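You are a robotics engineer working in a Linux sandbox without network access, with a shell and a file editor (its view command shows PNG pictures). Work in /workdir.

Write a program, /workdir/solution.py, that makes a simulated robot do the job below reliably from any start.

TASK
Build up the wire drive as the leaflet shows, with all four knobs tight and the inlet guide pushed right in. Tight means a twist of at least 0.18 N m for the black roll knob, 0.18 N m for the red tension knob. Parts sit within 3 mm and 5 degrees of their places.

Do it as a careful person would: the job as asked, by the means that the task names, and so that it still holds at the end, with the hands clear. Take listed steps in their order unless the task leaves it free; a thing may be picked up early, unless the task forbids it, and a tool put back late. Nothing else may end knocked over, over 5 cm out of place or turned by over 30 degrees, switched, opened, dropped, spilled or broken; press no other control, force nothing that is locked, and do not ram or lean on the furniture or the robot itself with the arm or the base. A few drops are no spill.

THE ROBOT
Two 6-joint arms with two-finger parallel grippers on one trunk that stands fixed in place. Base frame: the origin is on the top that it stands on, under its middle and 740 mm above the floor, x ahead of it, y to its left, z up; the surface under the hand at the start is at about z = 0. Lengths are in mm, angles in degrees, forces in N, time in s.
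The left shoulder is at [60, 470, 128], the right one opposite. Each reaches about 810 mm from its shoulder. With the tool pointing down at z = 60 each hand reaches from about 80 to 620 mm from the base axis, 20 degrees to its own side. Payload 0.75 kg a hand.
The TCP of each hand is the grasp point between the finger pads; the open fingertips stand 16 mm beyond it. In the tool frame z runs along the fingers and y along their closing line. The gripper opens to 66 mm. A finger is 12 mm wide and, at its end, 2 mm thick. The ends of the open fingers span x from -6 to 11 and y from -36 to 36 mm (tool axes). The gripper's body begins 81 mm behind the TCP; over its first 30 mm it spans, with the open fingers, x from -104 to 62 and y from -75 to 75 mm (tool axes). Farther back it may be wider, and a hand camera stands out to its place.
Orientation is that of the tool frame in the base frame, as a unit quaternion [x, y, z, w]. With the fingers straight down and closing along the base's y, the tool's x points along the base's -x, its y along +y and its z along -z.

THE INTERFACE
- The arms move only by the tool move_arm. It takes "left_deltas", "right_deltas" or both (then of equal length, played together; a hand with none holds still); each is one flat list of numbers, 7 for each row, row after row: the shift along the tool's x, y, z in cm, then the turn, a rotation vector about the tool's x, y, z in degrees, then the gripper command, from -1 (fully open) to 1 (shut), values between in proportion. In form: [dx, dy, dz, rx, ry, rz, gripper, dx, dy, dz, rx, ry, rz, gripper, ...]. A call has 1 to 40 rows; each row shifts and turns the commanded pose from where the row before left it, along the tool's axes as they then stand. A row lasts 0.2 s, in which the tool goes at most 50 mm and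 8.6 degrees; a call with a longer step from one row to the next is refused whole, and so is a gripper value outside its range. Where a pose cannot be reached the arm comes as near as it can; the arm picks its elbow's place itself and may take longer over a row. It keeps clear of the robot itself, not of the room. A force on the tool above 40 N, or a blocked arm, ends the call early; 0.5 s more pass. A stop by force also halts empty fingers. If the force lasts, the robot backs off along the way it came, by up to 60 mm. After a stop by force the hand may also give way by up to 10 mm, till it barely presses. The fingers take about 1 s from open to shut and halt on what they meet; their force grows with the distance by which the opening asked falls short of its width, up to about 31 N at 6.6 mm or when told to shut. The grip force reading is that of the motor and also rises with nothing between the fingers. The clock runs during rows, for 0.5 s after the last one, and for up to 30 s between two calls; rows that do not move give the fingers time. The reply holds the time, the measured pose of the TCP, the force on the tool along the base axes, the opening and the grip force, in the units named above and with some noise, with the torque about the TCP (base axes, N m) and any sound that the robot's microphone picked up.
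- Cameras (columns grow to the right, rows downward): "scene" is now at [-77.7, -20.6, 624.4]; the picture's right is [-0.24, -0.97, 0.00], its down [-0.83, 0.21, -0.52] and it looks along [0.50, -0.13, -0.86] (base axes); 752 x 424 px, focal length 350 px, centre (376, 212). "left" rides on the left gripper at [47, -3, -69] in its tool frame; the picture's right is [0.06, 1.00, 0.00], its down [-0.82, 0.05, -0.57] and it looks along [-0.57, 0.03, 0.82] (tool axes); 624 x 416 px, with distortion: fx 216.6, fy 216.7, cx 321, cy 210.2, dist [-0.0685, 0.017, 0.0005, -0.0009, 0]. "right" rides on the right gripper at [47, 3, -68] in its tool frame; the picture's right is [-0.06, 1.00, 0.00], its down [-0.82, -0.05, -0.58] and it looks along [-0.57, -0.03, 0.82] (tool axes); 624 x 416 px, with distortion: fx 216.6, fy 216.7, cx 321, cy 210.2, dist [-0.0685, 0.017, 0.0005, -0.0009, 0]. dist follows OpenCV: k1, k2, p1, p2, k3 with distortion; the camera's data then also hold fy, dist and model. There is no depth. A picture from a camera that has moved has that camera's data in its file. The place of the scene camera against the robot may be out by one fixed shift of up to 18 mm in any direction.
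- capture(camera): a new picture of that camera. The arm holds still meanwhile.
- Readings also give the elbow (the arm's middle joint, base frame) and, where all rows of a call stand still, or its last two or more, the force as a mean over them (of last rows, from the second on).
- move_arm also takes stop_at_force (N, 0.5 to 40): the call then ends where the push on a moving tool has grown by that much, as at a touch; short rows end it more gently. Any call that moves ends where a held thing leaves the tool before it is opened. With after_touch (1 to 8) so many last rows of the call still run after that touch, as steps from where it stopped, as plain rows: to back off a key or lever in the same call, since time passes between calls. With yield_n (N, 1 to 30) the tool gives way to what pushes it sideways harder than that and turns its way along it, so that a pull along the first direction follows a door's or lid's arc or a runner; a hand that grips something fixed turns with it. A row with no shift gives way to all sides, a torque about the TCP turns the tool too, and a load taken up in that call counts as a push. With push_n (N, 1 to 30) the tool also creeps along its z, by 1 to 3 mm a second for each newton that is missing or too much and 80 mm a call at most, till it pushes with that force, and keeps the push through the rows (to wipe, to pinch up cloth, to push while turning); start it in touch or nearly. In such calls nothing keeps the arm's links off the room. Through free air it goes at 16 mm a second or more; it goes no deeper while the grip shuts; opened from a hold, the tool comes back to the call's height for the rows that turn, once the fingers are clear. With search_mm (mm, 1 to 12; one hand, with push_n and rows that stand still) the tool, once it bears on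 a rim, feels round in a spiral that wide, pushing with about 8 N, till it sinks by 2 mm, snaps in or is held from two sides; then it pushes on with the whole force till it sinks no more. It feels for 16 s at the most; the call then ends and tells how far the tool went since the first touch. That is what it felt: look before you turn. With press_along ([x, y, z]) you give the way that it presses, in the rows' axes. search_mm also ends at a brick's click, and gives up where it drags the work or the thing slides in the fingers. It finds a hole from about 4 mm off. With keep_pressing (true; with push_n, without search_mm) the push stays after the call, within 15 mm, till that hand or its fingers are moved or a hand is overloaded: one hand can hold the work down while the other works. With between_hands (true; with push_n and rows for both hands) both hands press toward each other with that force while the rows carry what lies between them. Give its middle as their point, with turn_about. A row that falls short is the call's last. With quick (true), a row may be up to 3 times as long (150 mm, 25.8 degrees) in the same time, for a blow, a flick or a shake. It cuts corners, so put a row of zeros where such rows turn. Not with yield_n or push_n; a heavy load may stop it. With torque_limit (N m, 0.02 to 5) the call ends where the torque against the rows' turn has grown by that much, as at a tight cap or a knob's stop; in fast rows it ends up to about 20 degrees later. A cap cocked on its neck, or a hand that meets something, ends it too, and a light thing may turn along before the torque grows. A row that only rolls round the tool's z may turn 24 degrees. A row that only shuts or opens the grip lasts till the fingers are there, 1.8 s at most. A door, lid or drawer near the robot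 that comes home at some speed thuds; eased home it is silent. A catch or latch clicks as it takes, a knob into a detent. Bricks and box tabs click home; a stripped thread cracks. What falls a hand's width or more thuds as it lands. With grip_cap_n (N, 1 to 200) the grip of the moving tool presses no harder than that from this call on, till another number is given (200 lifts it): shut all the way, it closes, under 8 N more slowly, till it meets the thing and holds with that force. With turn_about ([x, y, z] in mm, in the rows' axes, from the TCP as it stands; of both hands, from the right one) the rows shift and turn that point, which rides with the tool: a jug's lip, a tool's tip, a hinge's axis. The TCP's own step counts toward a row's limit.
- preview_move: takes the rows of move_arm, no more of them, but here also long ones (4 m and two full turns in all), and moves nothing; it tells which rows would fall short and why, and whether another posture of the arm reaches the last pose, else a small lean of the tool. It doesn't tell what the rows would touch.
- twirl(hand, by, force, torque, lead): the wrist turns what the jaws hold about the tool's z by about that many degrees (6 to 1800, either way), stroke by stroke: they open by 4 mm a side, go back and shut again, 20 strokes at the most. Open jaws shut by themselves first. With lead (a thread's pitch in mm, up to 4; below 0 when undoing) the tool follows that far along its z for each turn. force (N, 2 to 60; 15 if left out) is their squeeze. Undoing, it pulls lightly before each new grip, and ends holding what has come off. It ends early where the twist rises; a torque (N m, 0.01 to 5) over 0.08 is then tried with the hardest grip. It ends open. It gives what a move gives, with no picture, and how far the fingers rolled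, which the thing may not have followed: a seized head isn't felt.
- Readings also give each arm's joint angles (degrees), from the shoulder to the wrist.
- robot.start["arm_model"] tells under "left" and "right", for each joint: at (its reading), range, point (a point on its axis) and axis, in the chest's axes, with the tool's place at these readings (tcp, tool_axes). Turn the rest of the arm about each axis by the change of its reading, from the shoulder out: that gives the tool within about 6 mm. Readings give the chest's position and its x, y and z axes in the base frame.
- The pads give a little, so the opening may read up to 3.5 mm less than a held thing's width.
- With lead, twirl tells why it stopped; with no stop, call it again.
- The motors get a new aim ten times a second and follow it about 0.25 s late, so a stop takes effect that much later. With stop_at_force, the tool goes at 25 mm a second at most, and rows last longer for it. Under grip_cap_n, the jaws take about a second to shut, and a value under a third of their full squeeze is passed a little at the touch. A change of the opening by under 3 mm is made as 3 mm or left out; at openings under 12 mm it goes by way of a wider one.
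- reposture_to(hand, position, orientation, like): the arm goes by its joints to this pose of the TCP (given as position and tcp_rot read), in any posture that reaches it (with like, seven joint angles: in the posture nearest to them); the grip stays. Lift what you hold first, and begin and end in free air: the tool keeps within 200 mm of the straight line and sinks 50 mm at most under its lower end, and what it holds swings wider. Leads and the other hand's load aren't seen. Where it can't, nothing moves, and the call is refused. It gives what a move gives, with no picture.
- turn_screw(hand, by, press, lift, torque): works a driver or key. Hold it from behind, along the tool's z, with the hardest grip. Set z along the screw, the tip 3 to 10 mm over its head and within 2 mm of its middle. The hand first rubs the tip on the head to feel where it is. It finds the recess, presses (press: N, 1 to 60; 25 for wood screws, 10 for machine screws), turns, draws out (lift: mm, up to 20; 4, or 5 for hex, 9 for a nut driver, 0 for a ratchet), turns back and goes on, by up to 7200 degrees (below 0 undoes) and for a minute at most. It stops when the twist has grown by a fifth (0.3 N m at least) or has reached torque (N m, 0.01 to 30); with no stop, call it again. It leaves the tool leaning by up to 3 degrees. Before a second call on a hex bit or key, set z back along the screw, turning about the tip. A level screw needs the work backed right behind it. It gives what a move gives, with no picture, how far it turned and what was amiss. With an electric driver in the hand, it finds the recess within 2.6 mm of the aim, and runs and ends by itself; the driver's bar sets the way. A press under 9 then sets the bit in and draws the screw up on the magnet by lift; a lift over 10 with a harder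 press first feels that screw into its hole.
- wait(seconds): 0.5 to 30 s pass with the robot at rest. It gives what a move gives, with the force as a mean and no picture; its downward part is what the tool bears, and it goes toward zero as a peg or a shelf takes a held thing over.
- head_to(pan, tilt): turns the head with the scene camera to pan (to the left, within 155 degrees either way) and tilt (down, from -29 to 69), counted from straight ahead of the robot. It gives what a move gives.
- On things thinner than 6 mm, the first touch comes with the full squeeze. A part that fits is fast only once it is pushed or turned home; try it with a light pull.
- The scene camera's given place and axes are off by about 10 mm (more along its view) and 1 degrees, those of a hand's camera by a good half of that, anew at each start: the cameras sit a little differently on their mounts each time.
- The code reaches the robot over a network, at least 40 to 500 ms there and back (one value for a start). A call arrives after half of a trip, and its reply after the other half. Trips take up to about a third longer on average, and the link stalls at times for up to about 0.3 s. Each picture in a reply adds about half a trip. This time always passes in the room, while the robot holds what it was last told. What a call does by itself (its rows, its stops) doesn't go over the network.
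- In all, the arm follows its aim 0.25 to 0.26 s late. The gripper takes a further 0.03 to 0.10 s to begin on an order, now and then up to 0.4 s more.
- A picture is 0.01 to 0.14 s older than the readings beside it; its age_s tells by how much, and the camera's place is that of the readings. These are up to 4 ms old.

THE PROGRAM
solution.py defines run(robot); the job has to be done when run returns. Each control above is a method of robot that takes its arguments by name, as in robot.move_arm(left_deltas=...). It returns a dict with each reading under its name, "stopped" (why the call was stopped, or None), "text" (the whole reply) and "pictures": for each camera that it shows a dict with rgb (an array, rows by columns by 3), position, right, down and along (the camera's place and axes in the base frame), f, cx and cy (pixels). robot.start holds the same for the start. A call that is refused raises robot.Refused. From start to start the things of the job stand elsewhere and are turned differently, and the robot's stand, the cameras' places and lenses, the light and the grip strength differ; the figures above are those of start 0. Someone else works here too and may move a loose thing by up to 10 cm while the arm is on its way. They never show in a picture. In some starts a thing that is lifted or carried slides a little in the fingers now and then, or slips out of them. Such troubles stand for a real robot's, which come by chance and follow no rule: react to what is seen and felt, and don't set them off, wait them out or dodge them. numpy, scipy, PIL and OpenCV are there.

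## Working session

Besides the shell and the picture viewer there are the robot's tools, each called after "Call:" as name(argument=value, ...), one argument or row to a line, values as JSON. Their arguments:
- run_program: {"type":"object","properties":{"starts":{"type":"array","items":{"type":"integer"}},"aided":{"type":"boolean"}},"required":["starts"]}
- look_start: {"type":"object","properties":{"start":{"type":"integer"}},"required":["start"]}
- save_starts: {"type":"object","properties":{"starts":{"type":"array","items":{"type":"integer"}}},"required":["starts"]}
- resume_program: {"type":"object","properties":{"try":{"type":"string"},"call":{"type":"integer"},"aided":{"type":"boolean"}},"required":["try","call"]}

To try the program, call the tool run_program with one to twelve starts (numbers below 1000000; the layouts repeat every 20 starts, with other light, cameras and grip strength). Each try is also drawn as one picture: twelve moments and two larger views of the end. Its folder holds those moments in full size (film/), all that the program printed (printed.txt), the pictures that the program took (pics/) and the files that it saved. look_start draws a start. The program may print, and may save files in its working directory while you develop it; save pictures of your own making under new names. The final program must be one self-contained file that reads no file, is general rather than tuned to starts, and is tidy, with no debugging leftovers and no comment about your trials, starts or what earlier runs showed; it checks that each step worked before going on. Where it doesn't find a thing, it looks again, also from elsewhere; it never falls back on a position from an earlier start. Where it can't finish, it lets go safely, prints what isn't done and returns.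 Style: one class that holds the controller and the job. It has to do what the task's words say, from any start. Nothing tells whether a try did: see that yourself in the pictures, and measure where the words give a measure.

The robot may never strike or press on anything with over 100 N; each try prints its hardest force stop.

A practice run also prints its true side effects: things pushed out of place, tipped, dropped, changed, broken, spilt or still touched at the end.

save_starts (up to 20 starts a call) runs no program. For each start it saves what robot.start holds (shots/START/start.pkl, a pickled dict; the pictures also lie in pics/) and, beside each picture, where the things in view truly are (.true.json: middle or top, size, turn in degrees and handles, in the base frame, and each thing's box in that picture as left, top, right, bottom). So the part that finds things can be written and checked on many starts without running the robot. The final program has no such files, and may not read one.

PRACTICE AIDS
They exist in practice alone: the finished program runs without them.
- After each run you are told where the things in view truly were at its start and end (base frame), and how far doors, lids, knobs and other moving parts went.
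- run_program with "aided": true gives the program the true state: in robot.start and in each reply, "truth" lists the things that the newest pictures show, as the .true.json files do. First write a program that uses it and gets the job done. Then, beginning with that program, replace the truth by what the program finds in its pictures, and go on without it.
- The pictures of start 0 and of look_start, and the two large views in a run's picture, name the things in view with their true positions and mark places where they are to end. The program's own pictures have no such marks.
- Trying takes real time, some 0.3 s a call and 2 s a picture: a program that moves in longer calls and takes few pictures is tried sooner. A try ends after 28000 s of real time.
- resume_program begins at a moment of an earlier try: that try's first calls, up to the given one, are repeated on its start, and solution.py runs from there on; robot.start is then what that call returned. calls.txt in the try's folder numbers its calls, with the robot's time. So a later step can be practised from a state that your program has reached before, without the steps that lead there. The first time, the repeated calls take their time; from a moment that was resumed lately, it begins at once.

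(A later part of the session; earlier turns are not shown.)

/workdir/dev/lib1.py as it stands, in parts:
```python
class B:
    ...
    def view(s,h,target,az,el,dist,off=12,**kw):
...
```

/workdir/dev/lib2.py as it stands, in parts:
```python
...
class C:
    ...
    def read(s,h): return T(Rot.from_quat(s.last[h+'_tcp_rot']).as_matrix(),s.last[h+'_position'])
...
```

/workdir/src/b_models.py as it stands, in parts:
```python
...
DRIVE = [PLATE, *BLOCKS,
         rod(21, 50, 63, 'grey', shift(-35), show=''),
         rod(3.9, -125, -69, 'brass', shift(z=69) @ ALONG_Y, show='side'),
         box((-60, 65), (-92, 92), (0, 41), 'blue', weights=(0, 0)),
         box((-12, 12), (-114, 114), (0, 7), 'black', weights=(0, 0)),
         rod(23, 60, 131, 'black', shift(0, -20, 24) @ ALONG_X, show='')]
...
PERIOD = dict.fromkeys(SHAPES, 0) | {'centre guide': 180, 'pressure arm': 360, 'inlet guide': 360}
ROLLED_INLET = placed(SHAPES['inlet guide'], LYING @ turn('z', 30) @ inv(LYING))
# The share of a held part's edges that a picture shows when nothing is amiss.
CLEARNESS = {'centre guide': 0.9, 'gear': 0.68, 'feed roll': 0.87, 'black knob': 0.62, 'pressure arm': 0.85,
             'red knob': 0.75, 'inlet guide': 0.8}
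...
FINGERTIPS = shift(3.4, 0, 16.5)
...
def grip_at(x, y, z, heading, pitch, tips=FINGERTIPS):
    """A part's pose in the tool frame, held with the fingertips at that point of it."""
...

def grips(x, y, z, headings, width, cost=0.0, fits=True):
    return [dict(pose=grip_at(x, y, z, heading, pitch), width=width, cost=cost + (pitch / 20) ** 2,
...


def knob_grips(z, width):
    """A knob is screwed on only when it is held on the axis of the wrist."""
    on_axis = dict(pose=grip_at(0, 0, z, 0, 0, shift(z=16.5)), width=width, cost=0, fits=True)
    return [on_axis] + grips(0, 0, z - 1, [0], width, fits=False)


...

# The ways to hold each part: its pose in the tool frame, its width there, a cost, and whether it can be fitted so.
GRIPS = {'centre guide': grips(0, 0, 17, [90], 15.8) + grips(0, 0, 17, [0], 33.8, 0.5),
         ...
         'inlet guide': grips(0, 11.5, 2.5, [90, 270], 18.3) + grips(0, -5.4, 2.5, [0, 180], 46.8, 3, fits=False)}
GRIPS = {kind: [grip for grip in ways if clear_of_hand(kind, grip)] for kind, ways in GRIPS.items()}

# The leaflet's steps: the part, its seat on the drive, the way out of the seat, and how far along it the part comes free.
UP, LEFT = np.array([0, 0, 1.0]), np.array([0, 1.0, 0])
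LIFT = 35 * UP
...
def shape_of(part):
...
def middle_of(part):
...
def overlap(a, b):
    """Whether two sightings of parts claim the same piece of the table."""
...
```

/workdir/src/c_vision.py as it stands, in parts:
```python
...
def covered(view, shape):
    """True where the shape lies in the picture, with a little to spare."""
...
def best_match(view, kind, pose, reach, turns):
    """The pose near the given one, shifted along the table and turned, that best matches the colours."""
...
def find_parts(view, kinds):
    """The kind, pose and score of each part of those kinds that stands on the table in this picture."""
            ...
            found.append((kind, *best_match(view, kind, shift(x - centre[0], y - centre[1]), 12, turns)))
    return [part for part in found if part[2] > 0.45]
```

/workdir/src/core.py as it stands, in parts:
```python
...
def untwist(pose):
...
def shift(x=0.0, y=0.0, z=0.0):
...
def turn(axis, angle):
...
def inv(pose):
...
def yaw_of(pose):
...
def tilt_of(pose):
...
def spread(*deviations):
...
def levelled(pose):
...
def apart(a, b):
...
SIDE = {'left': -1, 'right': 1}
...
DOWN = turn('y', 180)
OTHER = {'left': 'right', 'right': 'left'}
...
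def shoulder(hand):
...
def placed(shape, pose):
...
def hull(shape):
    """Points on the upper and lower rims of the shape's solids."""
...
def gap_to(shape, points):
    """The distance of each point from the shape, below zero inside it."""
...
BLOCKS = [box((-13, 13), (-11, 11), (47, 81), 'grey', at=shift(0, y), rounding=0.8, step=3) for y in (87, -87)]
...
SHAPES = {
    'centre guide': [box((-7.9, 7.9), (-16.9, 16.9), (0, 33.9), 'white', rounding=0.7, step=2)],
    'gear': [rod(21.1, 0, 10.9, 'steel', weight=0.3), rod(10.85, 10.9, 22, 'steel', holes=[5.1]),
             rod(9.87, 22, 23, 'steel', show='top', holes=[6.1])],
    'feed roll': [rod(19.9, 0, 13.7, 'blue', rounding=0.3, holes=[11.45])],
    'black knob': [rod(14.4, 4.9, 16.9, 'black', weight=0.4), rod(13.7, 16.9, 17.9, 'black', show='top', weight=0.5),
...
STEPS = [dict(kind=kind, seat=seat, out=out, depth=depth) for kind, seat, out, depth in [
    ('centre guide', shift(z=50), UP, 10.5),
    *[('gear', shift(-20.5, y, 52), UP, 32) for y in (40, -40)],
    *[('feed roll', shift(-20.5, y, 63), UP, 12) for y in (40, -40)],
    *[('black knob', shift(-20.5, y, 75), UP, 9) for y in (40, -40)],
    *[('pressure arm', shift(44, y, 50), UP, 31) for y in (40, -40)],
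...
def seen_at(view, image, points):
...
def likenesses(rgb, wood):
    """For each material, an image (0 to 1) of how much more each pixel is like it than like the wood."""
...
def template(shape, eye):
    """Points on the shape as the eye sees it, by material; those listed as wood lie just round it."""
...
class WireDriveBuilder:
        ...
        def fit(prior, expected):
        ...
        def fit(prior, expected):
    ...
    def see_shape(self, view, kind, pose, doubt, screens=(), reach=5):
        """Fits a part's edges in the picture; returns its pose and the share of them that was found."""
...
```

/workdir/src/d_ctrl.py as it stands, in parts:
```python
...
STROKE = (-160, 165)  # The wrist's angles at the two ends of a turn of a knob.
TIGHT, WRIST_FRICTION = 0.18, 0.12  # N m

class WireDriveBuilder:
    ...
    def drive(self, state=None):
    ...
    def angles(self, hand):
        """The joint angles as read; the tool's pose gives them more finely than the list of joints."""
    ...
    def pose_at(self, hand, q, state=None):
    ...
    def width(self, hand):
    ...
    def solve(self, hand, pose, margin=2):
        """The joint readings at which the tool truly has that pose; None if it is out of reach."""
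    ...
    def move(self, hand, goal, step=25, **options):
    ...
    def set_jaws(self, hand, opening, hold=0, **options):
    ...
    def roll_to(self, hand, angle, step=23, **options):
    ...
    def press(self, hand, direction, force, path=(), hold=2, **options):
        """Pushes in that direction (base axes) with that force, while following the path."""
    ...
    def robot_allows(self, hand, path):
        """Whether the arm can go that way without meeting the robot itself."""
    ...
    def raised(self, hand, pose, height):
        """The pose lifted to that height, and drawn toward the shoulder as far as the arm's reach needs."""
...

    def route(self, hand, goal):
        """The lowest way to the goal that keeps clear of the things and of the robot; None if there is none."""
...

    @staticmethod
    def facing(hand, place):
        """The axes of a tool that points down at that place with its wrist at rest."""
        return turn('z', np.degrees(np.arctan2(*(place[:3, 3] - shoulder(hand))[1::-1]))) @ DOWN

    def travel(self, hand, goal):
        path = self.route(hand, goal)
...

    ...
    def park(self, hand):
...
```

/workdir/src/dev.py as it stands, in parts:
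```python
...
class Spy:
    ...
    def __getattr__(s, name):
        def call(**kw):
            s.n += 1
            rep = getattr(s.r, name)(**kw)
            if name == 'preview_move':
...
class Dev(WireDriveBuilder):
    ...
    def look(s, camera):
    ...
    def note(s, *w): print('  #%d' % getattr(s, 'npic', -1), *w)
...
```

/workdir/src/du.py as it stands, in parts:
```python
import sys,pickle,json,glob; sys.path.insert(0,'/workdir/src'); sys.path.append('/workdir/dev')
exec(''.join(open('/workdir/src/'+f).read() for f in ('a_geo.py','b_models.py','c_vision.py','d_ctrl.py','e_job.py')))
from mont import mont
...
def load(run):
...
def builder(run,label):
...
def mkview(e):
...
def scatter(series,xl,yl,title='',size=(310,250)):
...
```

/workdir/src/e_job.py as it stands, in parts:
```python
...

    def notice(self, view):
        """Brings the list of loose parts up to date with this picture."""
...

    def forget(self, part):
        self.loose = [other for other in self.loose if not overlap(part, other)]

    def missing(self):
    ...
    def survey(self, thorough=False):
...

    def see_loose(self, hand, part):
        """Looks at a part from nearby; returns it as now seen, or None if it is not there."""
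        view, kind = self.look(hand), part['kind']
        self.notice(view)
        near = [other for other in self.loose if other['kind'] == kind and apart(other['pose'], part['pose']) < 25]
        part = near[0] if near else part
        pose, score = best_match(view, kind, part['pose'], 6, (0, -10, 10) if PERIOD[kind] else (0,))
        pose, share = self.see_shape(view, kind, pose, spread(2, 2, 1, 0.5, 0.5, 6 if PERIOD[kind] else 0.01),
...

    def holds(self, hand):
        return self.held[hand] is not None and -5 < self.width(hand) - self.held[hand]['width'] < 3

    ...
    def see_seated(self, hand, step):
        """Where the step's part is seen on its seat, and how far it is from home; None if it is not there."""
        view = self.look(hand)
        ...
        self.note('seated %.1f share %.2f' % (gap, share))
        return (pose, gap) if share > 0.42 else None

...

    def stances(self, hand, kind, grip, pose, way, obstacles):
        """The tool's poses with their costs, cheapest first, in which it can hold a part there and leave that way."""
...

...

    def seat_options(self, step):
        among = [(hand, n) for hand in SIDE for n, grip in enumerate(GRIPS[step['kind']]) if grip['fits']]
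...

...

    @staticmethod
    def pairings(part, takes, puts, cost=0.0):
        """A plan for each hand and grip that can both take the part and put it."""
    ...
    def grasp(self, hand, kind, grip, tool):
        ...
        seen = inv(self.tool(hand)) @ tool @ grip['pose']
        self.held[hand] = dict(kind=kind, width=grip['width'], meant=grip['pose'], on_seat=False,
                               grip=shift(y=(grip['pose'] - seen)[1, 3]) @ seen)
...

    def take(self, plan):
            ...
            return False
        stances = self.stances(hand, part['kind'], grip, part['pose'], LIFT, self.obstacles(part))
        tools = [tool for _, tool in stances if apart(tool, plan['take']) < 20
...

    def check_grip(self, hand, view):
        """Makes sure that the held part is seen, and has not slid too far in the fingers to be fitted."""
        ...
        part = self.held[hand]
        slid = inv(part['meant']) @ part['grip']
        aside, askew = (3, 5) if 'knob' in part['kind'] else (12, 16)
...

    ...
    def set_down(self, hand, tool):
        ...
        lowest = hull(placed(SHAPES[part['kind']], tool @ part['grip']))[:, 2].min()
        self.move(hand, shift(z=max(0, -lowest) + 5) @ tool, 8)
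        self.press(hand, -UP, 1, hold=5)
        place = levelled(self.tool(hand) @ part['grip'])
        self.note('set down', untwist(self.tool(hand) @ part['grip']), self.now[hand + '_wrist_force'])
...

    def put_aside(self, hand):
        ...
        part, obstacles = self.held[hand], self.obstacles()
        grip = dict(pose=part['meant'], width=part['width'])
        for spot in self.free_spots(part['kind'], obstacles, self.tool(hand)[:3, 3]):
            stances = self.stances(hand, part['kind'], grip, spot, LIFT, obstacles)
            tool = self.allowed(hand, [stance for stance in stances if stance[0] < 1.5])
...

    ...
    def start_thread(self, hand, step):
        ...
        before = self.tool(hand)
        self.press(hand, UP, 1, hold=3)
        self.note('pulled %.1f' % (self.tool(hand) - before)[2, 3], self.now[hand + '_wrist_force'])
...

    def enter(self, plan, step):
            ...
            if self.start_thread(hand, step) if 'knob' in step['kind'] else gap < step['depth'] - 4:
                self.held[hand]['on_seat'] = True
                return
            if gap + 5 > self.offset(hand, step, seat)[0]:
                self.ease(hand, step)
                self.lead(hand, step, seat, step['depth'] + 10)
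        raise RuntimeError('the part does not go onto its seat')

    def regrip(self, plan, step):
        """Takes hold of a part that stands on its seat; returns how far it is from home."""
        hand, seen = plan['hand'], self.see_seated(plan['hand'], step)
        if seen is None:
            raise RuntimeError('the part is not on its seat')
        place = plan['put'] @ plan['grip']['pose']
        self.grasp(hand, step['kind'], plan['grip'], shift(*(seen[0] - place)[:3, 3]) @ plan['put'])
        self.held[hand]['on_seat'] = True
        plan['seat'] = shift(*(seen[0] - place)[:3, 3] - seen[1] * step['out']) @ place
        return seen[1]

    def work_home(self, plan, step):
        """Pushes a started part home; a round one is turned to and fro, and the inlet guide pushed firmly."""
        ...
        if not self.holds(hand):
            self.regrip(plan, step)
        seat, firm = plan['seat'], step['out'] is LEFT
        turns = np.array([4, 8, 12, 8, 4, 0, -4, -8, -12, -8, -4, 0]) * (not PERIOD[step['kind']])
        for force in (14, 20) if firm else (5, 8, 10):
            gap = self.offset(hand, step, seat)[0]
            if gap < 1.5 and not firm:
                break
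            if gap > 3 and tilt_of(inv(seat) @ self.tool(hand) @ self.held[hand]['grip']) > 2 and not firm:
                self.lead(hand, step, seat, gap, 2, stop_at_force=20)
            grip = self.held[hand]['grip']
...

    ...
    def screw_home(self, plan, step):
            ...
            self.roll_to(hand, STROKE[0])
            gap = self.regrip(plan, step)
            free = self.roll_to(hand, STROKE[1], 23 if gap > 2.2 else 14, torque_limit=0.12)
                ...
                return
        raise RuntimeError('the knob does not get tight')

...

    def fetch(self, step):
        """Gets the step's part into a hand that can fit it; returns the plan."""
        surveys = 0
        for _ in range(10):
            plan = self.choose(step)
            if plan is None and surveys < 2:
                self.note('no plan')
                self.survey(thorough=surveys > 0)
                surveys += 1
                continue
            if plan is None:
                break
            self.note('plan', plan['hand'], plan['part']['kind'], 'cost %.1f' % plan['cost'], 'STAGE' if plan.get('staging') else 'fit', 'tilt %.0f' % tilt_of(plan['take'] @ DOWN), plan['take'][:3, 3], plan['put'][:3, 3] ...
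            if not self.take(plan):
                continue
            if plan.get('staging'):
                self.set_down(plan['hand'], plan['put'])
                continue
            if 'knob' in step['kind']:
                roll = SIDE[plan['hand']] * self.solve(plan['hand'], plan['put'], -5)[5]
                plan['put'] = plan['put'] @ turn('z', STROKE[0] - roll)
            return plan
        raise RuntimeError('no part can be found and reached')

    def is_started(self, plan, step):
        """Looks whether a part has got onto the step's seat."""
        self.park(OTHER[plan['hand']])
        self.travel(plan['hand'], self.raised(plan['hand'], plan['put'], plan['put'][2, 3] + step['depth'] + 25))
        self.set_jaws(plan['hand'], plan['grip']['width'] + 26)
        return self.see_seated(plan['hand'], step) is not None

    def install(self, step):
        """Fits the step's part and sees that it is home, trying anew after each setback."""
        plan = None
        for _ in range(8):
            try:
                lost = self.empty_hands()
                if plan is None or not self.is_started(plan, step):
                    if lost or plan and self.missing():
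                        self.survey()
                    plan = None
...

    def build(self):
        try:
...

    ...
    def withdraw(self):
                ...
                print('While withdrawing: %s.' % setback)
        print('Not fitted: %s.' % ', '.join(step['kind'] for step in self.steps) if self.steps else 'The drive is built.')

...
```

View /workdir/v/a.png

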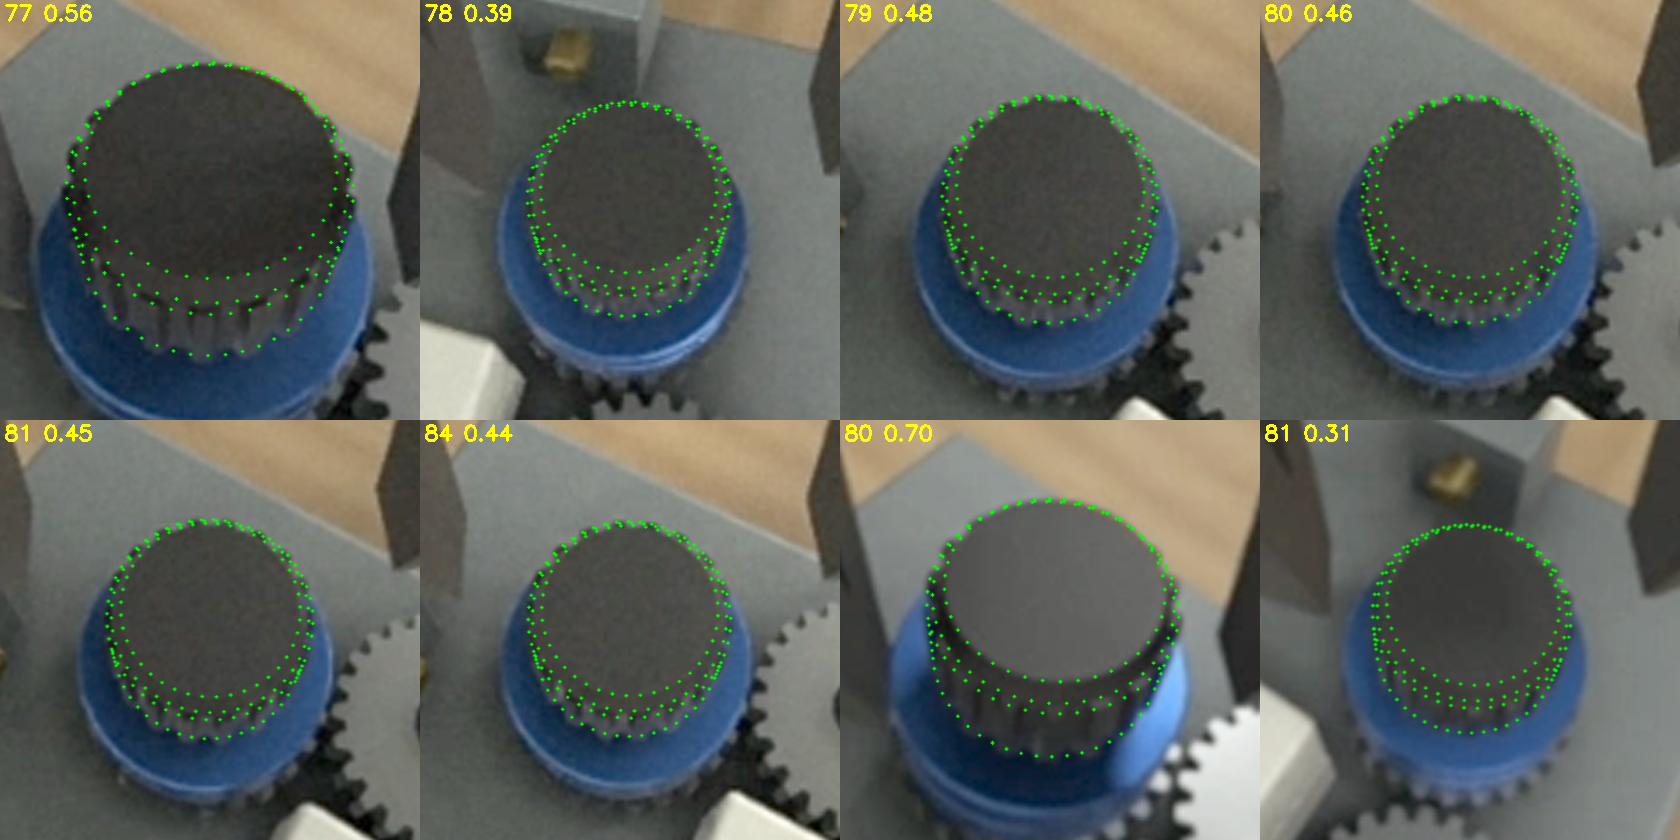

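```bash
cd /workdir/src; cat > t.py <<'EOF'
from du import *
def filled(v,shape):
    vals=[]
    for m,pts in template(shape,v['pose'][:3,3]):
        if m!='wood':
            ok=seen_at(v,v['free'],pts); base=m.split()[0]
            vals+=list(np.maximum(seen_at(v,v['like'][base],pts),seen_at(v,v['like'][base+' wall'],pts))[ok])
    return np.mean(vals) if len(vals)>20 else np.nan
def seated(b,v,drive,step,fitted):
    doubt = spread(*(0.3 + 2 * step['out']), 0.3, 0.3, 0.3)
    fits = [b.see_shape(v, step['kind'], drive @ shift(*step['out'] * gap) @ step['seat'], doubt, placed(fitted + BLOCKS, drive), 4) for gap in np.arange(0, step['depth'], 3.5)]
    pose, share = max(fits, key=lambda fit: fit[1])
    return round(share, 2), round(filled(v,placed(SHAPES[step['kind']],pose)),2)
class R: start={}
b=WireDriveBuilder(R)
out={}
for run in ['015_start0','015_start1','015_start3','015_start13','016_start10','016_start14','016_start2']:
    L=load(run); k=-1
    for e in L:
        if e['kind']=='snap': k=e['label']
        if e['kind']=='pic' and k>=0 and 'drive' in e and not (run=='016_start2' and k>=10):
            h=e['h']; held=e['held'][h]
            st=STEPS[k]
            if held is None or ('knob' in st['kind'] and e['r'][h+'_width']>held['width']+4):
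                v=mkview(e); v['pose']=e['cam']; v['like']=likenesses(v['rgb'],e['wood'])
                fitted=sum([placed(SHAPES[s['kind']],s['seat']) for s in STEPS[:k]],[])
                out.setdefault(st['kind'],[[],[]])[0].append(seated(b,v,e['drive'],st,fitted))
                if k<11 and held is None:
                    out.setdefault(STEPS[k+1]['kind'],[[],[]])[1].append(seated(b,v,e['drive'],STEPS[k+1],fitted+placed(SHAPES[st['kind']],st['seat'])))
ims=[]
for k,(a,c) in out.items():
    a=np.array(a); c=np.array(c).reshape(-1,2); ims.append(scatter([a.T,c.T],(0,1.02),(0,1.02),k))
    print(k,'there',np.nanmin(a,0),np.nanmedian(a,0),'absent',np.nanmax(c,0) if len(c) else '')
grid(ims+[ims[0]*0],4)
EOF
python t.py
```

```text
centre guide there [0.9  0.76] [0.96 0.88] absent 
gear there [0.5  0.81] [0.6  0.88] absent [0.3  0.93]Traceback (most recent call last):
  File "/workdir/src/t.py", line 32, in <module>
    a=np.array(a); c=np.array(c).reshape(-1,2); ims.append(scatter([a.T,c.T],(0,1.02),(0,1.02),k))
                                                           ~~~~~~~^^^^^^^^^^^^^^^^^^^^^^^^^^^^^^^
  File "/workdir/src/du.py", line 99, in scatter
    for x,y in zip(X,Y): cv2.circle(im,f(np.clip(x,-1e4,1e4),np.clip(y,-1e4,1e4)),1,c,-1)
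                                       ~^^^^^^^^^^^^^^^^^^^^^^^^^^^^^^^^^^^^^^^^^
  File "/workdir/src/du.py", line 96, in <lambda>
    im=np.full((size[1],size[0],3),255,np.uint8); f=lambda x,y:(int((x-xl[0])/(xl[1]-xl[0])*size[0]),int((yl[1]-y)/(yl[1]-yl[0])*size[1]))
                                                                                                     ~~~^^^^^^^^^^^^^^^^^^^^^^^^^^^^^^^^^
ValueError: cannot convert float NaN to integer
```

```bash
cd /workdir/src; sed -i 's/else np.nan$/else 0/; s/np.nanmax(c,0) if len(c) else .."*)/np.nanmax(c,0) if len(c) else 0, np.sort(c[:,1])[-6:], np.sort(a[:,1])[:6])/' t.py; python t.py
```

```text
centre guide there [0.9  0.76] [0.96 0.88] absent 0 [] [0.76 0.86 0.87 0.88 0.89 0.9 ]
gear there [0.5  0.81] [0.6  0.88] absent [0.3  0.93] [0.91 0.91 0.91 0.92 0.93 0.93] [0.81 0.82 0.85 0.87 0.87 0.88]
feed roll there [0.75 0.82] [0.9  0.87] absent [0.45 0.5 ] [0.41 0.43 0.47 0.49 0.49 0.5 ] [0.82 0.83 0.85 0.85 0.86 0.86]
black knob there [0.34 0.4 ] [0.58 0.85] absent [0.27 0.28] [0.19 0.19 0.22 0.25 0.26 0.28] [0.4  0.4  0.4  0.43 0.44 0.46]
pressure arm there [0.72 0.83] [0.81 0.9 ] absent [0.51 0.79] [0.69 0.7  0.73 0.74 0.77 0.79] [0.83 0.83 0.84 0.86 0.88 0.9 ]
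red knob there [0.59 0.  ] [0.69 0.64] absent [0.13 0.  ] [0. 0. 0. 0. 0. 0.] [0.   0.36 0.37 0.37 0.37 0.38]
inlet guide there [0.81 0.49] [0.82 0.63] absent [0.54 0.09] [0.   0.   0.   0.   0.01 0.09] [0.49 0.63 0.67]
```

```bash
cd /workdir/src && python - <<'EOF'
def rep(s,a,b,n=1):
    assert s.count(a)>=1,a
    return s.replace(a,b)
def between(s,a,b): return s[s.index(a):s.index(b)]
s=open('b_models.py').read()
s=rep(s,between(s,"def grips(","def knob_grips"),'''def grips(x, y, z, headings, width, cost=0.0, fits=True, skews=(0,)):
    return [dict(pose=grip_at(x, y, z, heading, pitch), width=width, cost=cost + (pitch / 20) ** 2,
                 fits=fits and -30 < pitch < 20, skews=skews)
            for heading in headings for pitch in (0, -12, -24, -33, -41, 15, 28, 40)]


''')
s=rep(s,"width=width, cost=0, fits=True)","width=width, cost=0, fits=True, skews=(0,))")
s=rep(s,between(s,"# The ways to hold each part","GRIPS = {kind: [grip"),'''# The ways to hold each part: its pose in the tool frame, its width there, a cost, whether it can be fitted so,
# and the angles by which the hand may come askew, because the fingers turn a flat-sided part as they shut.
SKEWS = (0, -15, 15)
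GRIPS = {'centre guide': grips(0, 0, 17, [90], 15.8, skews=SKEWS) + grips(0, 0, 17, [0], 33.8, 0.5, skews=SKEWS),
         'gear': grips(0, 0, 12.5, [0], 21.6),
         'feed roll': grips(0, 0, 2.5, [0], 39.8),
         'black knob': knob_grips(8, 28.8),
         'pressure arm': (grips(0, 28, 5, [90, 270], 23.8, skews=SKEWS) + grips(0, -28, 5, [90, 270], 23.8, skews=SKEWS)
                          + grips(-27.3, 0, 14, [0, 180], 29.8, 2, fits=False)),
         'red knob': knob_grips(9, 26),
         'inlet guide': (grips(0, 11.5, 2.5, [90, 270], 18.3, skews=SKEWS)
                         + grips(0, -5.4, 2.5, [0, 180], 46.8, 3, fits=False))}
''')
s=rep(s,"# The leaflet's steps: the part, its seat on the drive, the way out of the seat, and how far along it the part comes free.","# The leaflet's steps: the part, its seat on the drive, the way out of the seat, and how far out the part comes free.")
s=rep(s,"# The share of a held part's edges","# The share of a part's edges")
open('b_models.py','w').write(s)

s=open('c_vision.py').read()
s=rep(s,"if part[2] > 0.45]","if part[2] > 0.4]\n")
open('c_vision.py','w').write(s.rstrip('\n')+'\n\n\n')

s=open('d_ctrl.py').read()
s=rep(s,between(s,"    def route(","    @staticmethod\n    def facing"),'''    def way_out(self, hand, pose, obstacles):
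        """The pose, shifted aside if something hangs over it, from which the tool can rise straight up."""
        for aside in [0 * UP] + [turn('z', angle)[:3, 0] * far for far in (20, 40) for angle in range(0, 360, 45)]:
            stops = np.array([0 * UP, aside / 2] + [aside + height * UP for height in range(0, 72, 6)])
            room = self.room([shift(*stop) @ pose for stop in stops], self.width(hand), obstacles, self.held[hand])
            needed = np.minimum(10, room[0] + 0.2 * np.linalg.norm(stops, axis=1))
            if min(room - needed) > -2 and self.solve(hand, shift(*aside) @ pose) is not None:
                return shift(*aside) @ pose
        return pose

    def route(self, hand, goal):
        """The lowest way to the goal that keeps clear of the things and of the robot; None if there is none."""
        start, obstacles, routes = self.tool(hand), self.obstacles(), []
        first, last = self.way_out(hand, start, obstacles), self.way_out(hand, goal, obstacles)
        ways = [[]] * int(apart(start, goal) < 90)
        for places in ([], [(300, 230)], [(330, 100)], [(330, 380)]):
            stops = [first, *[self.facing(hand, [x, -y * SIDE[hand], 0]) for x, y in places], last]
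            ways += [[first, *[self.raised(hand, stop, height) for stop in stops], last]
                     for height in (95, 135, 175, 215)]
        for stops in ways:
            path = [self.angles(hand)]
            for stop in [*stops, goal]:
                if stop is goal or abs(untwist(inv(self.pose_at(hand, path[-1])) @ stop)).max() > 3:
                    path += self.path(hand, stop, 28, path[-1])
            tools = [self.pose_at(hand, q) for q in path]
            room = self.room(tools, self.width(hand), obstacles, self.held[hand])
            lack = max(min(14, room[0] + 0.2 * apart(tool, start), room[-1] + 0.2 * apart(tool, goal)) - gap
                       for tool, gap in zip(tools, room))
            if lack < 2 and self.robot_allows(hand, path[1:]):
                return path[1:]
            if lack >= 2 and room.min() > min(5, room[0], room[-1]) - 1.5:
                routes.append((lack, path[1:]))
        return next((path for _, path in sorted(routes, key=lambda route: route[0])
                     if self.robot_allows(hand, path)), None)

''')
s=rep(s,between(s,"    def facing(","    def travel("),'''    def facing(hand, place):
        """A tool that points down at that place with its wrist at rest."""
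        return shift(*place) @ turn('z', np.degrees(np.arctan2(*(place - shoulder(hand))[1::-1]))) @ DOWN

''')
open('d_ctrl.py','w').write(s)

s=open('e_job.py').read()
s=rep(s,between(s,"    def notice(","    def forget("),'''    def notice(self, view, wanted=None):
        """Brings the list of loose parts up to date with this picture."""
        built, eye = placed(DRIVE + self.fitted, self.drive()), view['pose'][:3, 3]
        view['clear'] = view['free'] & ~covered(view, built + self.leaflet)
        found, parts = find_parts(view, SHAPES), []
        for part in self.loose:
            shown = seen_at(view, view['clear'], hull(shape_of(part))).mean()
            if part is not wanted and (shown < 0.9 or np.linalg.norm(middle_of(part) - eye) > 1.8 * eye[2]):
                parts.append(part)
            else:
                turns = (0, -10, 10) if PERIOD[part['kind']] else (0,)
                pose, colour = best_match(view, part['kind'], part['pose'], 9, turns)
                found.append((part['kind'], pose, max(colour, 0.55 * (colour > 0.15))))
        seen = []
        for kind, pose, colour in found:
            pose, share = self.see_shape(view, kind, pose, spread(2, 2, 0.7, 0.3, 0.3, 6 if PERIOD[kind] else 0.01), built)
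            part = dict(kind=kind, pose=levelled(pose), score=colour * min(1.1, share / CLEARNESS[kind]))
            if wanted and overlap(part, wanted): self.note('loose', kind, 'colour %.2f share %.2f' % (colour, share), pose[:3, 3], round(yaw_of(pose)))
            if (part['score'] > 0.42 and share > 0.7 * CLEARNESS[kind] and middle_of(part)[0, 0] < 570
                    and gap_to(built, middle_of(part))[0] > 5):
                seen.append(part)
        self.loose = []
        for part in sorted(parts + seen, key=lambda p: -p['score'] - 0.3 * (p['kind'] == 'pressure arm')):
            if not any(overlap(part, other) for other in self.loose):
                self.loose.append(part)

''')
s=rep(s,between(s,"    def see_loose(","    def holds("),'''    def see_loose(self, hand, part):
        """Looks at a part from nearby; returns it as now seen, or None if it is not there."""
        self.notice(self.look(hand), part)
        return next((other for other in self.loose if other['kind'] == part['kind']
                     and np.linalg.norm(middle_of(other) - middle_of(part)) < 25), None)

''')
s=rep(s,'''        """Where the step's part is seen on its seat, and how far it is from home; None if it is not there."""''','''        """The seat under the step's part and the part's distance from it; None if the part is not seen there."""''')
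s=rep(s,"return (pose, gap) if share > 0.42 else None","return (shift(*-gap * step['out']) @ pose, gap) if share > 0.63 * CLEARNESS[step['kind']] else None")
s=rep(s,between(s,"    def stances(","    def seat_options("),'''    def stances(self, hand, kind, grip, pose, way, obstacles, taking=False):
        """The tool's poses with their costs, cheapest first, in which it can hold a part there and leave that way."""
        found = []
        for angle in range(0, 360, PERIOD[kind] or 15):
            square = pose @ turn('z', angle) @ inv(grip['pose'])
            pivot = shift(*(square @ FINGERTIPS)[:3, 3])
            for skew in grip['skews'] if taking else (0,):
                tool = pivot @ turn('z', skew) @ inv(pivot) @ square
                cost = (self.strain(hand, tool) + self.strain(hand, shift(*way) @ tool)) / 2 + abs(skew) / 3
                found += [(cost, tool)] * int(cost < np.inf)
        if not found:
            return []
        room = np.minimum(*[self.room([shift(*way * share) @ tool for _, tool in found], grip['width'] + 9, obstacles)
                            for share in (0, 0.5)])
        return sorted([(cost + max(0, 6 - gap) / 2, tool) for (cost, tool), gap in zip(found, room) if gap > -0.5],
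                      key=lambda stance: stance[0])

    def options(self, kind, pose, way, obstacles, among=None):
        """The stances of each hand and grip (by its number) that can hold a part there; all of them to take it."""
        keys = [(hand, n) for hand in SIDE for n in range(len(GRIPS[kind]))] if among is None else among
        found = {(hand, n): self.stances(hand, kind, GRIPS[kind][n], pose, way, obstacles, among is None)
                 for hand, n in keys}
        return {key: stances for key, stances in found.items() if stances}

''')
s=rep(s,between(s,"        stances = self.stances(hand, part['kind'], grip, part['pose'], LIFT, self.obstacles(part))","    def check_grip("),'''        stances = self.stances(hand, part['kind'], grip, part['pose'], LIFT, self.obstacles(part), True)
        tools = [tool for _, tool in stances if apart(tool, plan['take']) < 20
                 and np.linalg.norm(untwist(inv(tool) @ plan['take'])[3:]) < (15 if PERIOD[part['kind']] else 8)]
        if not tools:
            return False
        self.grasp(hand, part['kind'], grip, tools[0])
        self.forget(part)
        self.move(hand, shift(z=20) @ tools[0], 6, hold=2)
        self.check_grip(hand, self.look(hand))
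        return True

''')
s=rep(s,'''        self.move(hand, shift(z=max(0, -lowest) + 5) @ tool, 8)
        self.press(hand, -UP, 1, hold=5)
''','''        self.move(hand, shift(z=8 - lowest) @ tool, 8, stop_at_force=20)
        self.move(hand, shift(z=-1 - lowest) @ tool, 2, stop_at_force=15)
''')
s=rep(s,"        grip = dict(pose=part['meant'], width=part['width'])\n","")
s=rep(s,"self.stances(hand, part['kind'], grip, spot, LIFT, obstacles)","self.stances(hand, part['kind'], part['meant'], spot, LIFT, obstacles)")
s=rep(s,"meant=grip['pose'], on_seat=False","meant=grip, on_seat=False")
s=rep(s,"slid = inv(part['meant']) @ part['grip']","slid = inv(part['meant']['pose']) @ part['grip']")
s=rep(s,"self.press(hand, UP, 1, hold=3)","self.press(hand, UP, 5, hold=3)")
s=rep(s,'''                self.held[hand]['on_seat'] = True
                return
''','''                self.held[hand]['on_seat'], plan['gap'] = True, gap
                return
''')
s=rep(s,between(s,"    def regrip(","    def work_home("),'''    def regrip(self, plan, step):
        """Takes hold of a part that stands on its seat."""
        hand = plan['hand']
        plan['seat'], plan['gap'] = self.see_seated(hand, step) or (plan['seat'], plan['gap'])
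        moved = (plan['seat'] - plan['put'] @ plan['grip']['pose'])[:3, 3]
        self.grasp(hand, step['kind'], plan['grip'], shift(*moved + plan['gap'] * step['out']) @ plan['put'])
        self.held[hand]['on_seat'] = True
        plan['seat'] = shift(*moved) @ plan['put'] @ plan['grip']['pose']

''')
s=rep(s,'''        self.ease(hand, step)

    def tighten(''','''        self.ease(hand, step)
        self.let_go(hand)
        seen = self.see_seated(hand, step)
        if seen is None or seen[1] > (2 if firm else 2.8):
            raise RuntimeError('the part is not seen to be home')

    def tighten(''')
s=rep(s,between(s,"            gap = self.regrip(plan, step)","        raise RuntimeError('the knob does not get tight')"),'''            self.regrip(plan, step)
            free = self.roll_to(hand, STROKE[1], 23 if plan['gap'] > 2.2 else 14, torque_limit=0.12)
            self.note('stroke', 'roll %.0f' % self.roll(hand), self.now[hand + '_wrist_force'], self.width(hand), self.now[hand + '_grasp_force'])
            plan['gap'] = max(0, plan['gap'] - THREAD_PITCH * (self.roll(hand) - STROKE[0]) / 360)
            if not self.holds(hand):
                raise RuntimeError('the fingers came off the knob')
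            if not free and plan['gap'] < 2.5 and self.tighten(hand):
                return self.let_go(hand)
''')
s=rep(s,between(s,"    def fetch(","    def build("),'''    def fetch(self, step):
        """Gets the step's part into a hand that can fit it; returns the plan, or None if there is none."""
        surveys = 0
        for _ in range(14):
            plan = self.choose(step)
            if plan is None:
                self.note('no plan')
                if surveys == 3:
                    break
                self.survey(thorough=surveys == 1)
                surveys += 1
                continue
            self.note('plan', plan['hand'], plan['part']['kind'], 'cost %.1f' % plan['cost'], 'STAGE' if plan.get('staging') else 'fit', 'tilt %.0f' % tilt_of(plan['take'] @ DOWN), plan['take'][:3, 3], plan['put'][:3, 3])
            if not self.take(plan):
                continue
            if plan.get('staging'):
                self.set_down(plan['hand'], plan['put'])
                continue
            if 'knob' in step['kind']:
                roll = SIDE[plan['hand']] * self.solve(plan['hand'], plan['put'], -5)[5]
                plan['put'] = plan['put'] @ turn('z', STROKE[0] - roll)
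            return plan
        return None

    def is_started(self, plan, step):
        """Looks whether a part has got onto the step's seat."""
        hand, threaded = plan['hand'], 'knob' in step['kind'] and 'gap' in plan
        self.park(OTHER[hand])
        self.travel(hand, self.raised(hand, plan['put'], plan['put'][2, 3] + step['depth'] + 25))
        self.set_jaws(hand, plan['grip']['width'] + 26)
        seen = self.see_seated(hand, step)
        if seen is not None:
            plan['seat'], plan['gap'] = seen
        return seen is not None or threaded

    def install(self, step):
        """Fits the step's part and sees that it is home, trying anew after each setback."""
        plan = None
        for _ in range(8):
            try:
                lost = self.empty_hands()
                if plan is None or not self.is_started(plan, step):
                    if lost or plan and self.missing():
                        self.survey()
                    plan = None
                    plan = self.fetch(step)
                    if plan is None:
                        break
                    self.enter(plan, step)
                return self.screw_home(plan, step) if 'knob' in step['kind'] else self.work_home(plan, step)
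            except (RuntimeError, self.robot.Refused) as setback:
                print('%s: %s' % (step['kind'], setback))
                self.note('SETBACK')
        raise RuntimeError('the %s could not be fitted' % step['kind'])

''')
s=rep(s,'''        print('Not fitted: %s.' % ', '.join(step['kind'] for step in self.steps) if self.steps else 'The drive is built.')''','''        left = ', '.join(step['kind'] for step in self.steps)
        print('Not fitted: %s.' % left if left else 'The drive is built.')''')
open('e_job.py','w').write(s)
s=open('d_ctrl.py').read()
s=rep(s,"TIGHT, WRIST_FRICTION","THREAD_PITCH = 1.25\nTIGHT, WRIST_FRICTION")
open('d_ctrl.py','w').write(s)
s=open('dev.py').read()
s=rep(s,"            s.n += 1\n","            s.n += 1; s.made = getattr(s, 'made', 0) if 'made' in s.__dict__ else 0; s.made += 1\n            if s.made > 1250: raise KeyError('budget')\n")
open('dev.py','w').write(s)
EOF
./mk.sh e6.py; cat > t.py <<'EOF'
from du import *
import time
# replay notice on logged loose pictures
for run in ['016_start6','016_start2','016_start14']:
    L=load(run); b=None; lab=None
    for e in L:
        if e['kind']=='snap': b=builder(run,e['label'])
        if e['kind']=='pic' and b is not None and 'drive' not in e and (e['h']=='scene' or e['held'][e['h']] is None) and e['no']<(40 if run=='016_start6' else 141):
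            v=mkview(e); v['like']=likenesses(v['rgb'],e['wood']); b.state=e['state']; t0=time.time()
            w=None
            if e['h']!='scene' and e['tool'][2,3]<80: w=min(b.loose,key=lambda p:np.linalg.norm(middle_of(p)[0,:2]-e['tool'][:2,3]),default=None)
            b.notice(v,w); print(run[4:],e['no'],e['h'],len(b.loose),len(b.steps),b.missing(),'%.1fs'%(time.time()-t0),[(p['kind'],p['pose'][:2,3].round(),round(p['score'],2)) for p in b.loose if p['score']<.5])
EOF
python t.py 2>&1 | cut -c1-200 | awk '/^   loose/{l=l $0 " |"; next} {print $0, l; l=""}' | sed 's/   loose//g; s/  */ /g' | cut -c1-260
```

```text
start6 20 left 12 12 set() 0.6s [('feed roll', array([330., 63.]), 0.48)] gear colour 0.64 share 0.78 [ 19.12 114.73 -0.49] 0 | gear colour 0.64 share 0.78 [ 19.12 114.73 -0.49] 0 |
start6 23 left 12 12 set() 0.3s [('feed roll', array([330., 63.]), 0.48)] gear colour 0.00 share 0.00 [216. 148. 0.] 0 |
start6 24 scene 12 12 set() 2.6s [('feed roll', array([330., 63.]), 0.48)] 
start6 25 scene 12 12 set() 2.5s [('feed roll', array([330., 63.]), 0.48)] 
start6 26 left 12 12 set() 0.7s [] 
start6 27 left 12 12 set() 0.5s [] 
start6 28 left 12 12 set() 1.2s [] 
start6 29 left 12 12 set() 0.9s [] 
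start6 30 right 12 12 set() 1.1s [] 
start6 31 right 12 12 set() 0.6s [] 
start6 32 right 11 12 {'gear'} 1.2s [] 
start6 33 right 11 12 {'gear'} 1.4s [] 
start6 34 right 11 12 {'gear'} 0.4s [] red knob colour 0.77 share 0.77 [ 73.13 -138.95 -0.1 ] 0 | red knob colour 0.77 share 0.75 [ 73.02 -139. -0.18] 0 |
start6 35 right 11 12 {'gear'} 0.3s [] red knob colour 0.81 share 0.69 [ 72.26 -140.37 0.05] 0 | red knob colour 0.80 share 0.69 [ 72.28 -140.37 -0.01] 0 |
start6 36 left 11 12 {'gear'} 0.3s [] gear colour 0.55 share 0.24 [227.26 164.95 -0.85] 0 |
start6 37 right 11 12 {'gear'} 0.5s [] red knob colour 0.55 share 0.84 [ 73.59 -140. -0.09] 0 |
start6 38 scene 12 12 set() 2.6s [] 
start6 39 scene 12 12 set() 2.5s [] 
start2 24 right 12 12 set() 0.8s [] centre guide colour 0.86 share 0.99 [208.62 -23.46 -0.01] 19 | gear colour 0.61 share 0.21 [215.74 -22.25 0.06] 0 | centre guide colour 0.85 share 0.99 [208.63 -23.46 -0.04] 18 |
start2 30 left 11 11 set() 0.3s [] gear colour 0.03 share 0.00 [319. 204.5 0. ] 0 |
start2 31 left 10 11 {'gear'} 0.3s [] gear colour 0.72 share 0.34 [444.08 24.4 -0.22] 0 | gear colour 0.72 share 0.34 [444.08 24.4 -0.22] 0 |
start2 37 left 10 10 set() 0.3s [] gear colour 0.77 share 0.66 [308.38 290.68 -0.2 ] 0 | gear colour 0.77 share 0.66 [308.37 290.67 -0.19] 0 |
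start2 40 left 10 10 {'inlet guide'} 0.5s [] inlet guide colour 0.49 share 0.63 [211.29 81.73 0.09] 32 | inlet guide colour 0.55 share 0.52 [210.87 83.38 0.05] 31 |
start2 41 right 11 10 set() 0.4s [] gear colour 0.77 share 0.61 [276.44 80.17 0.06] 0 | gear colour 0.77 share 0.62 [276.46 80.21 -0.06] 0 |
start2 48 right 9 9 set() 0.3s [] feed roll colour 0.57 share 0.82 [150.73 -30.9 0.11] 0 | feed roll colour 0.57 share 0.82 [150.73 -30.9 0.11] 0 |
start2 54 left 8 8 set() 0.2s [] feed roll colour 0.78 share 0.86 [428.32 133.82 -1.33] 0 | feed roll colour 0.78 share 0.86 [428.32 133.82 -1.33] 0 |
start2 57 left 9 8 set() 0.5s [] inlet guide colour 0.71 share 0.83 [206.11 86.1 0.08] 34 | inlet guide colour 0.70 share 0.83 [206.11 86.1 0.08] 34 |
start2 58 right 9 8 set() 0.3s [] feed roll colour 0.82 share 0.81 [196.97 0.03 -0.33] 0 | feed roll colour 0.84 share 0.83 [197.04 0.02 -0.6 ] 0 |
start2 64 right 7 7 set() 0.6s [] black knob colour 0.78 share 0.56 [ 295.46 -361.02 0.17] 0 | black knob colour 0.78 share 0.56 [ 295.46 -361.02 0.17] 0 |
start2 78 right 6 6 set() 0.6s [] black knob colour 0.76 share 0.54 [ 341.08 -294.78 0.01] 0 | black knob colour 0.76 share 0.56 [ 341.06 -294.78 0.03] 0 |
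start2 90 right 5 5 set() 0.5s [] gear colour 0.41 share 0.13 [ 448.49 -322.3 0.04] 0 | black knob colour 0.62 share 0.15 [ 433.53 -349.4 0.08] 0 | pressure arm colour 0.74 share 0.92 [ 432.77 -320.45 -2.15] 87 | pressure arm colour 0.74 share 0.92 [ 432.77 -3
start2 96 right 4 4 set() 0.5s [] gear colour 0.40 share 0.17 [ 238.01 -130.44 -0.1 ] 0 | black knob colour 0.49 share 0.19 [ 213.25 -152.46 0.17] 0 | pressure arm colour 0.75 share 0.95 [ 236.6 -147.57 -0.19] 6 | pressure arm colour 0.74 share 0.95 [ 236.6 -1
start2 99 right 5 4 set() 0.6s [] inlet guide colour 0.63 share 0.86 [205.21 85.02 0.22] 34 | inlet guide colour 0.64 share 0.86 [205.23 85.03 0.23] 34 |
start2 100 right 5 4 set() 0.7s [] centre guide colour 0.40 share 0.10 [222.18 -1.02 -0.05] 59 | gear colour 0.45 share 0.09 [219.96 -1.86 0.02] 0 | black knob colour 0.53 share 0.06 [189.97 -21.29 0.01] 0 | pressure arm colour 0.71 share 0.95 [218.69 -20.68 0
start2 106 right 3 3 set() 0.5s [] red knob colour 0.78 share 0.66 [ 170.98 -288.77 0.17] 0 | red knob colour 0.78 share 0.67 [ 171.01 -288.8 0.14] 0 |
start2 119 right 2 2 set() 0.2s [('red knob', array([ 335., -230.]), 0.48)] red knob colour 0.55 share 0.65 [ 334.55 -229.69 0.13] 0 | red knob colour 0.55 share 0.65 [ 334.55 -229.69 0.13] 0 |
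start2 123 right 1 2 {'red knob'} 0.2s [] red knob colour 0.55 share 0.12 [ 337.91 -223.98 0.1 ] 0 |
start2 125 right 0 2 {'red knob', 'inlet guide'} 0.2s [] inlet guide colour 0.00 share 0.00 [195.86 76.57 0. ] 33 |
start2 132 scene 1 2 {'red knob'} 0.9s [] 
start2 133 left 1 2 {'red knob'} 0.5s [] 
start2 134 left 1 2 {'red knob'} 0.5s [] 
start2 135 left 1 2 {'red knob'} 0.5s [] 
start2 136 left 1 2 {'red knob'} 0.4s [] 
start2 137 right 1 2 {'red knob'} 0.5s [] 
start2 138 right 1 2 {'red knob'} 0.4s [] 
start2 139 right 1 2 {'red knob'} 0.5s [] 
start2 140 right 0 2 {'red knob', 'inlet guide'} 0.2s [] inlet guide colour 0.00 share 0.00 [196.57 75.07 -0.36] 30 |
start14 24 left 12 12 set() 0.8s [] centre guide colour 0.87 share 1.00 [97.34 94.59 -0.06] 4 | gear colour 0.57 share 0.16 [102.48 96.31 0.07] 0 | centre guide colour 0.87 share 1.00 [97.34 94.59 -0.05] 4 |
start14 30 left 14 11 set() 0.6s [('centre guide', array([ 10., 206.]), 0.5), ('gear', array([28., 10.]), 0.47)] gear colour 0.73 share 0.69 [371.47 147.91 -0.07] 0 | gear colour 0.73 share 0.69 [371.47 147.91 -0.07] 0 |
start14 36 left 15 10 set() 0.3s [('centre guide', array([ 10., 206.]), 0.5), ('centre guide', array([266., 232.]), 0.47), ('gear', array([28., 10.]), 0.47)] gear colour 0.74 share 0.72 [503.6 308.3 -1.39] 0 | gear colour 0.73 share 0.72 [503.61 308.31 -1.42] 
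start14 43 left 14 9 set() 0.3s [('centre guide', array([ 10., 206.]), 0.5), ('centre guide', array([266., 232.]), 0.47), ('gear', array([28., 10.]), 0.47)] feed roll colour 0.77 share 0.81 [368.17 235.48 -2.02] 0 | feed roll colour 0.77 share 0.81 [368.17 235
start14 49 left 13 8 set() 0.2s [('centre guide', array([ 10., 206.]), 0.5), ('centre guide', array([266., 232.]), 0.47), ('gear', array([28., 10.]), 0.47)] feed roll colour 0.70 share 0.66 [469.42 54.64 -1.94] 0 | feed roll colour 0.70 share 0.66 [469.42 54.6
start14 55 right 12 7 set() 0.5s [('centre guide', array([ 10., 206.]), 0.5), ('centre guide', array([266., 232.]), 0.47), ('gear', array([28., 10.]), 0.47)] black knob colour 0.82 share 0.57 [ 296.94 -191.95 0.09] 0 | black knob colour 0.82 share 0.57 [ 296.9
start14 67 right 11 6 set() 0.3s [('centre guide', array([ 10., 206.]), 0.5), ('centre guide', array([266., 232.]), 0.47), ('gear', array([28., 10.]), 0.47)] black knob colour 0.78 share 0.45 [ 390.8 -146.88 0.22] 0 | black knob colour 0.78 share 0.47 [ 390.8 
start14 91 right 10 5 set() 0.4s [('centre guide', array([ 10., 206.]), 0.5), ('centre guide', array([266., 232.]), 0.47), ('gear', array([28., 10.]), 0.47)] centre guide colour 0.43 share 0.22 [ 415.19 -402.78 -0.03] 164 | gear colour 0.43 share 0.21 [ 419.11
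start14 97 right 9 4 set() 0.8s [('centre guide', array([ 10., 206.]), 0.5), ('centre guide', array([266., 232.]), 0.47), ('gear', array([28., 10.]), 0.47)] centre guide colour 0.41 share 0.14 [ 43.6 -204.29 -0.01] 65 | black knob colour 0.56 share 0.17 [ 60.9
start14 100 right 10 4 set() 0.5s [('centre guide', array([ 10., 206.]), 0.5), ('centre guide', array([266., 232.]), 0.47), ('gear', array([28., 10.]), 0.47)] red knob colour 0.81 share 0.77 [ 231.6 -162.28 -0.3 ] 0 | red knob colour 0.82 share 0.78 [ 231.66 -
start14 101 right 10 4 set() 0.6s [('centre guide', array([ 10., 206.]), 0.5), ('centre guide', array([266., 232.]), 0.47), ('gear', array([28., 10.]), 0.47)] black knob colour 0.58 share 0.10 [189.44 -31.54 0.09] 0 | pressure arm colour 0.69 share 0.90 [166.9
start14 107 right 9 3 set() 0.3s [('centre guide', array([ 10., 206.]), 0.5), ('black knob', array([ 94., -374.]), 0.49), ('centre guide', array([266., 232.]), 0.47), ('gear', array([28., 10.]), 0.47 red knob colour 0.79 share 0.57 [ 167.24 -213.23 0.05] 0 | r
start14 108 scene 3 3 set() 1.4s [] 
start14 109 right 3 3 set() 0.3s [] red knob colour 0.78 share 0.65 [ 162.16 -151.69 -0.11] 0 | red knob colour 0.78 share 0.67 [ 162.16 -151.68 -0.07] 0 |
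start14 112 right 3 3 set() 0.3s [] red knob colour 0.00 share 0.00 [ 153.16 -160.68 -0.07] 0 |
start14 113 left 3 3 set() 0.8s [] red knob colour 0.64 share 0.73 [220.01 2.66 0. ] 0 | red knob colour 0.64 share 0.71 [219.9 2.64 -0.23] 0 |
start14 126 right 4 2 set() 0.2s [('centre guide', array([146., 38.]), 0.46)] red knob colour 0.79 share 0.59 [ 232.13 -163.07 0.02] 0 | red knob colour 0.80 share 0.59 [ 232.13 -163.07 0.02] 0 |
start14 139 left 3 1 set() 0.9s [('centre guide', array([146., 38.]), 0.46)] inlet guide colour 0.83 share 0.81 [303.35 254.49 -0.4 ] -8 | inlet guide colour 0.83 share 0.81 [303.35 254.49 -0.4 ] -8 |
```

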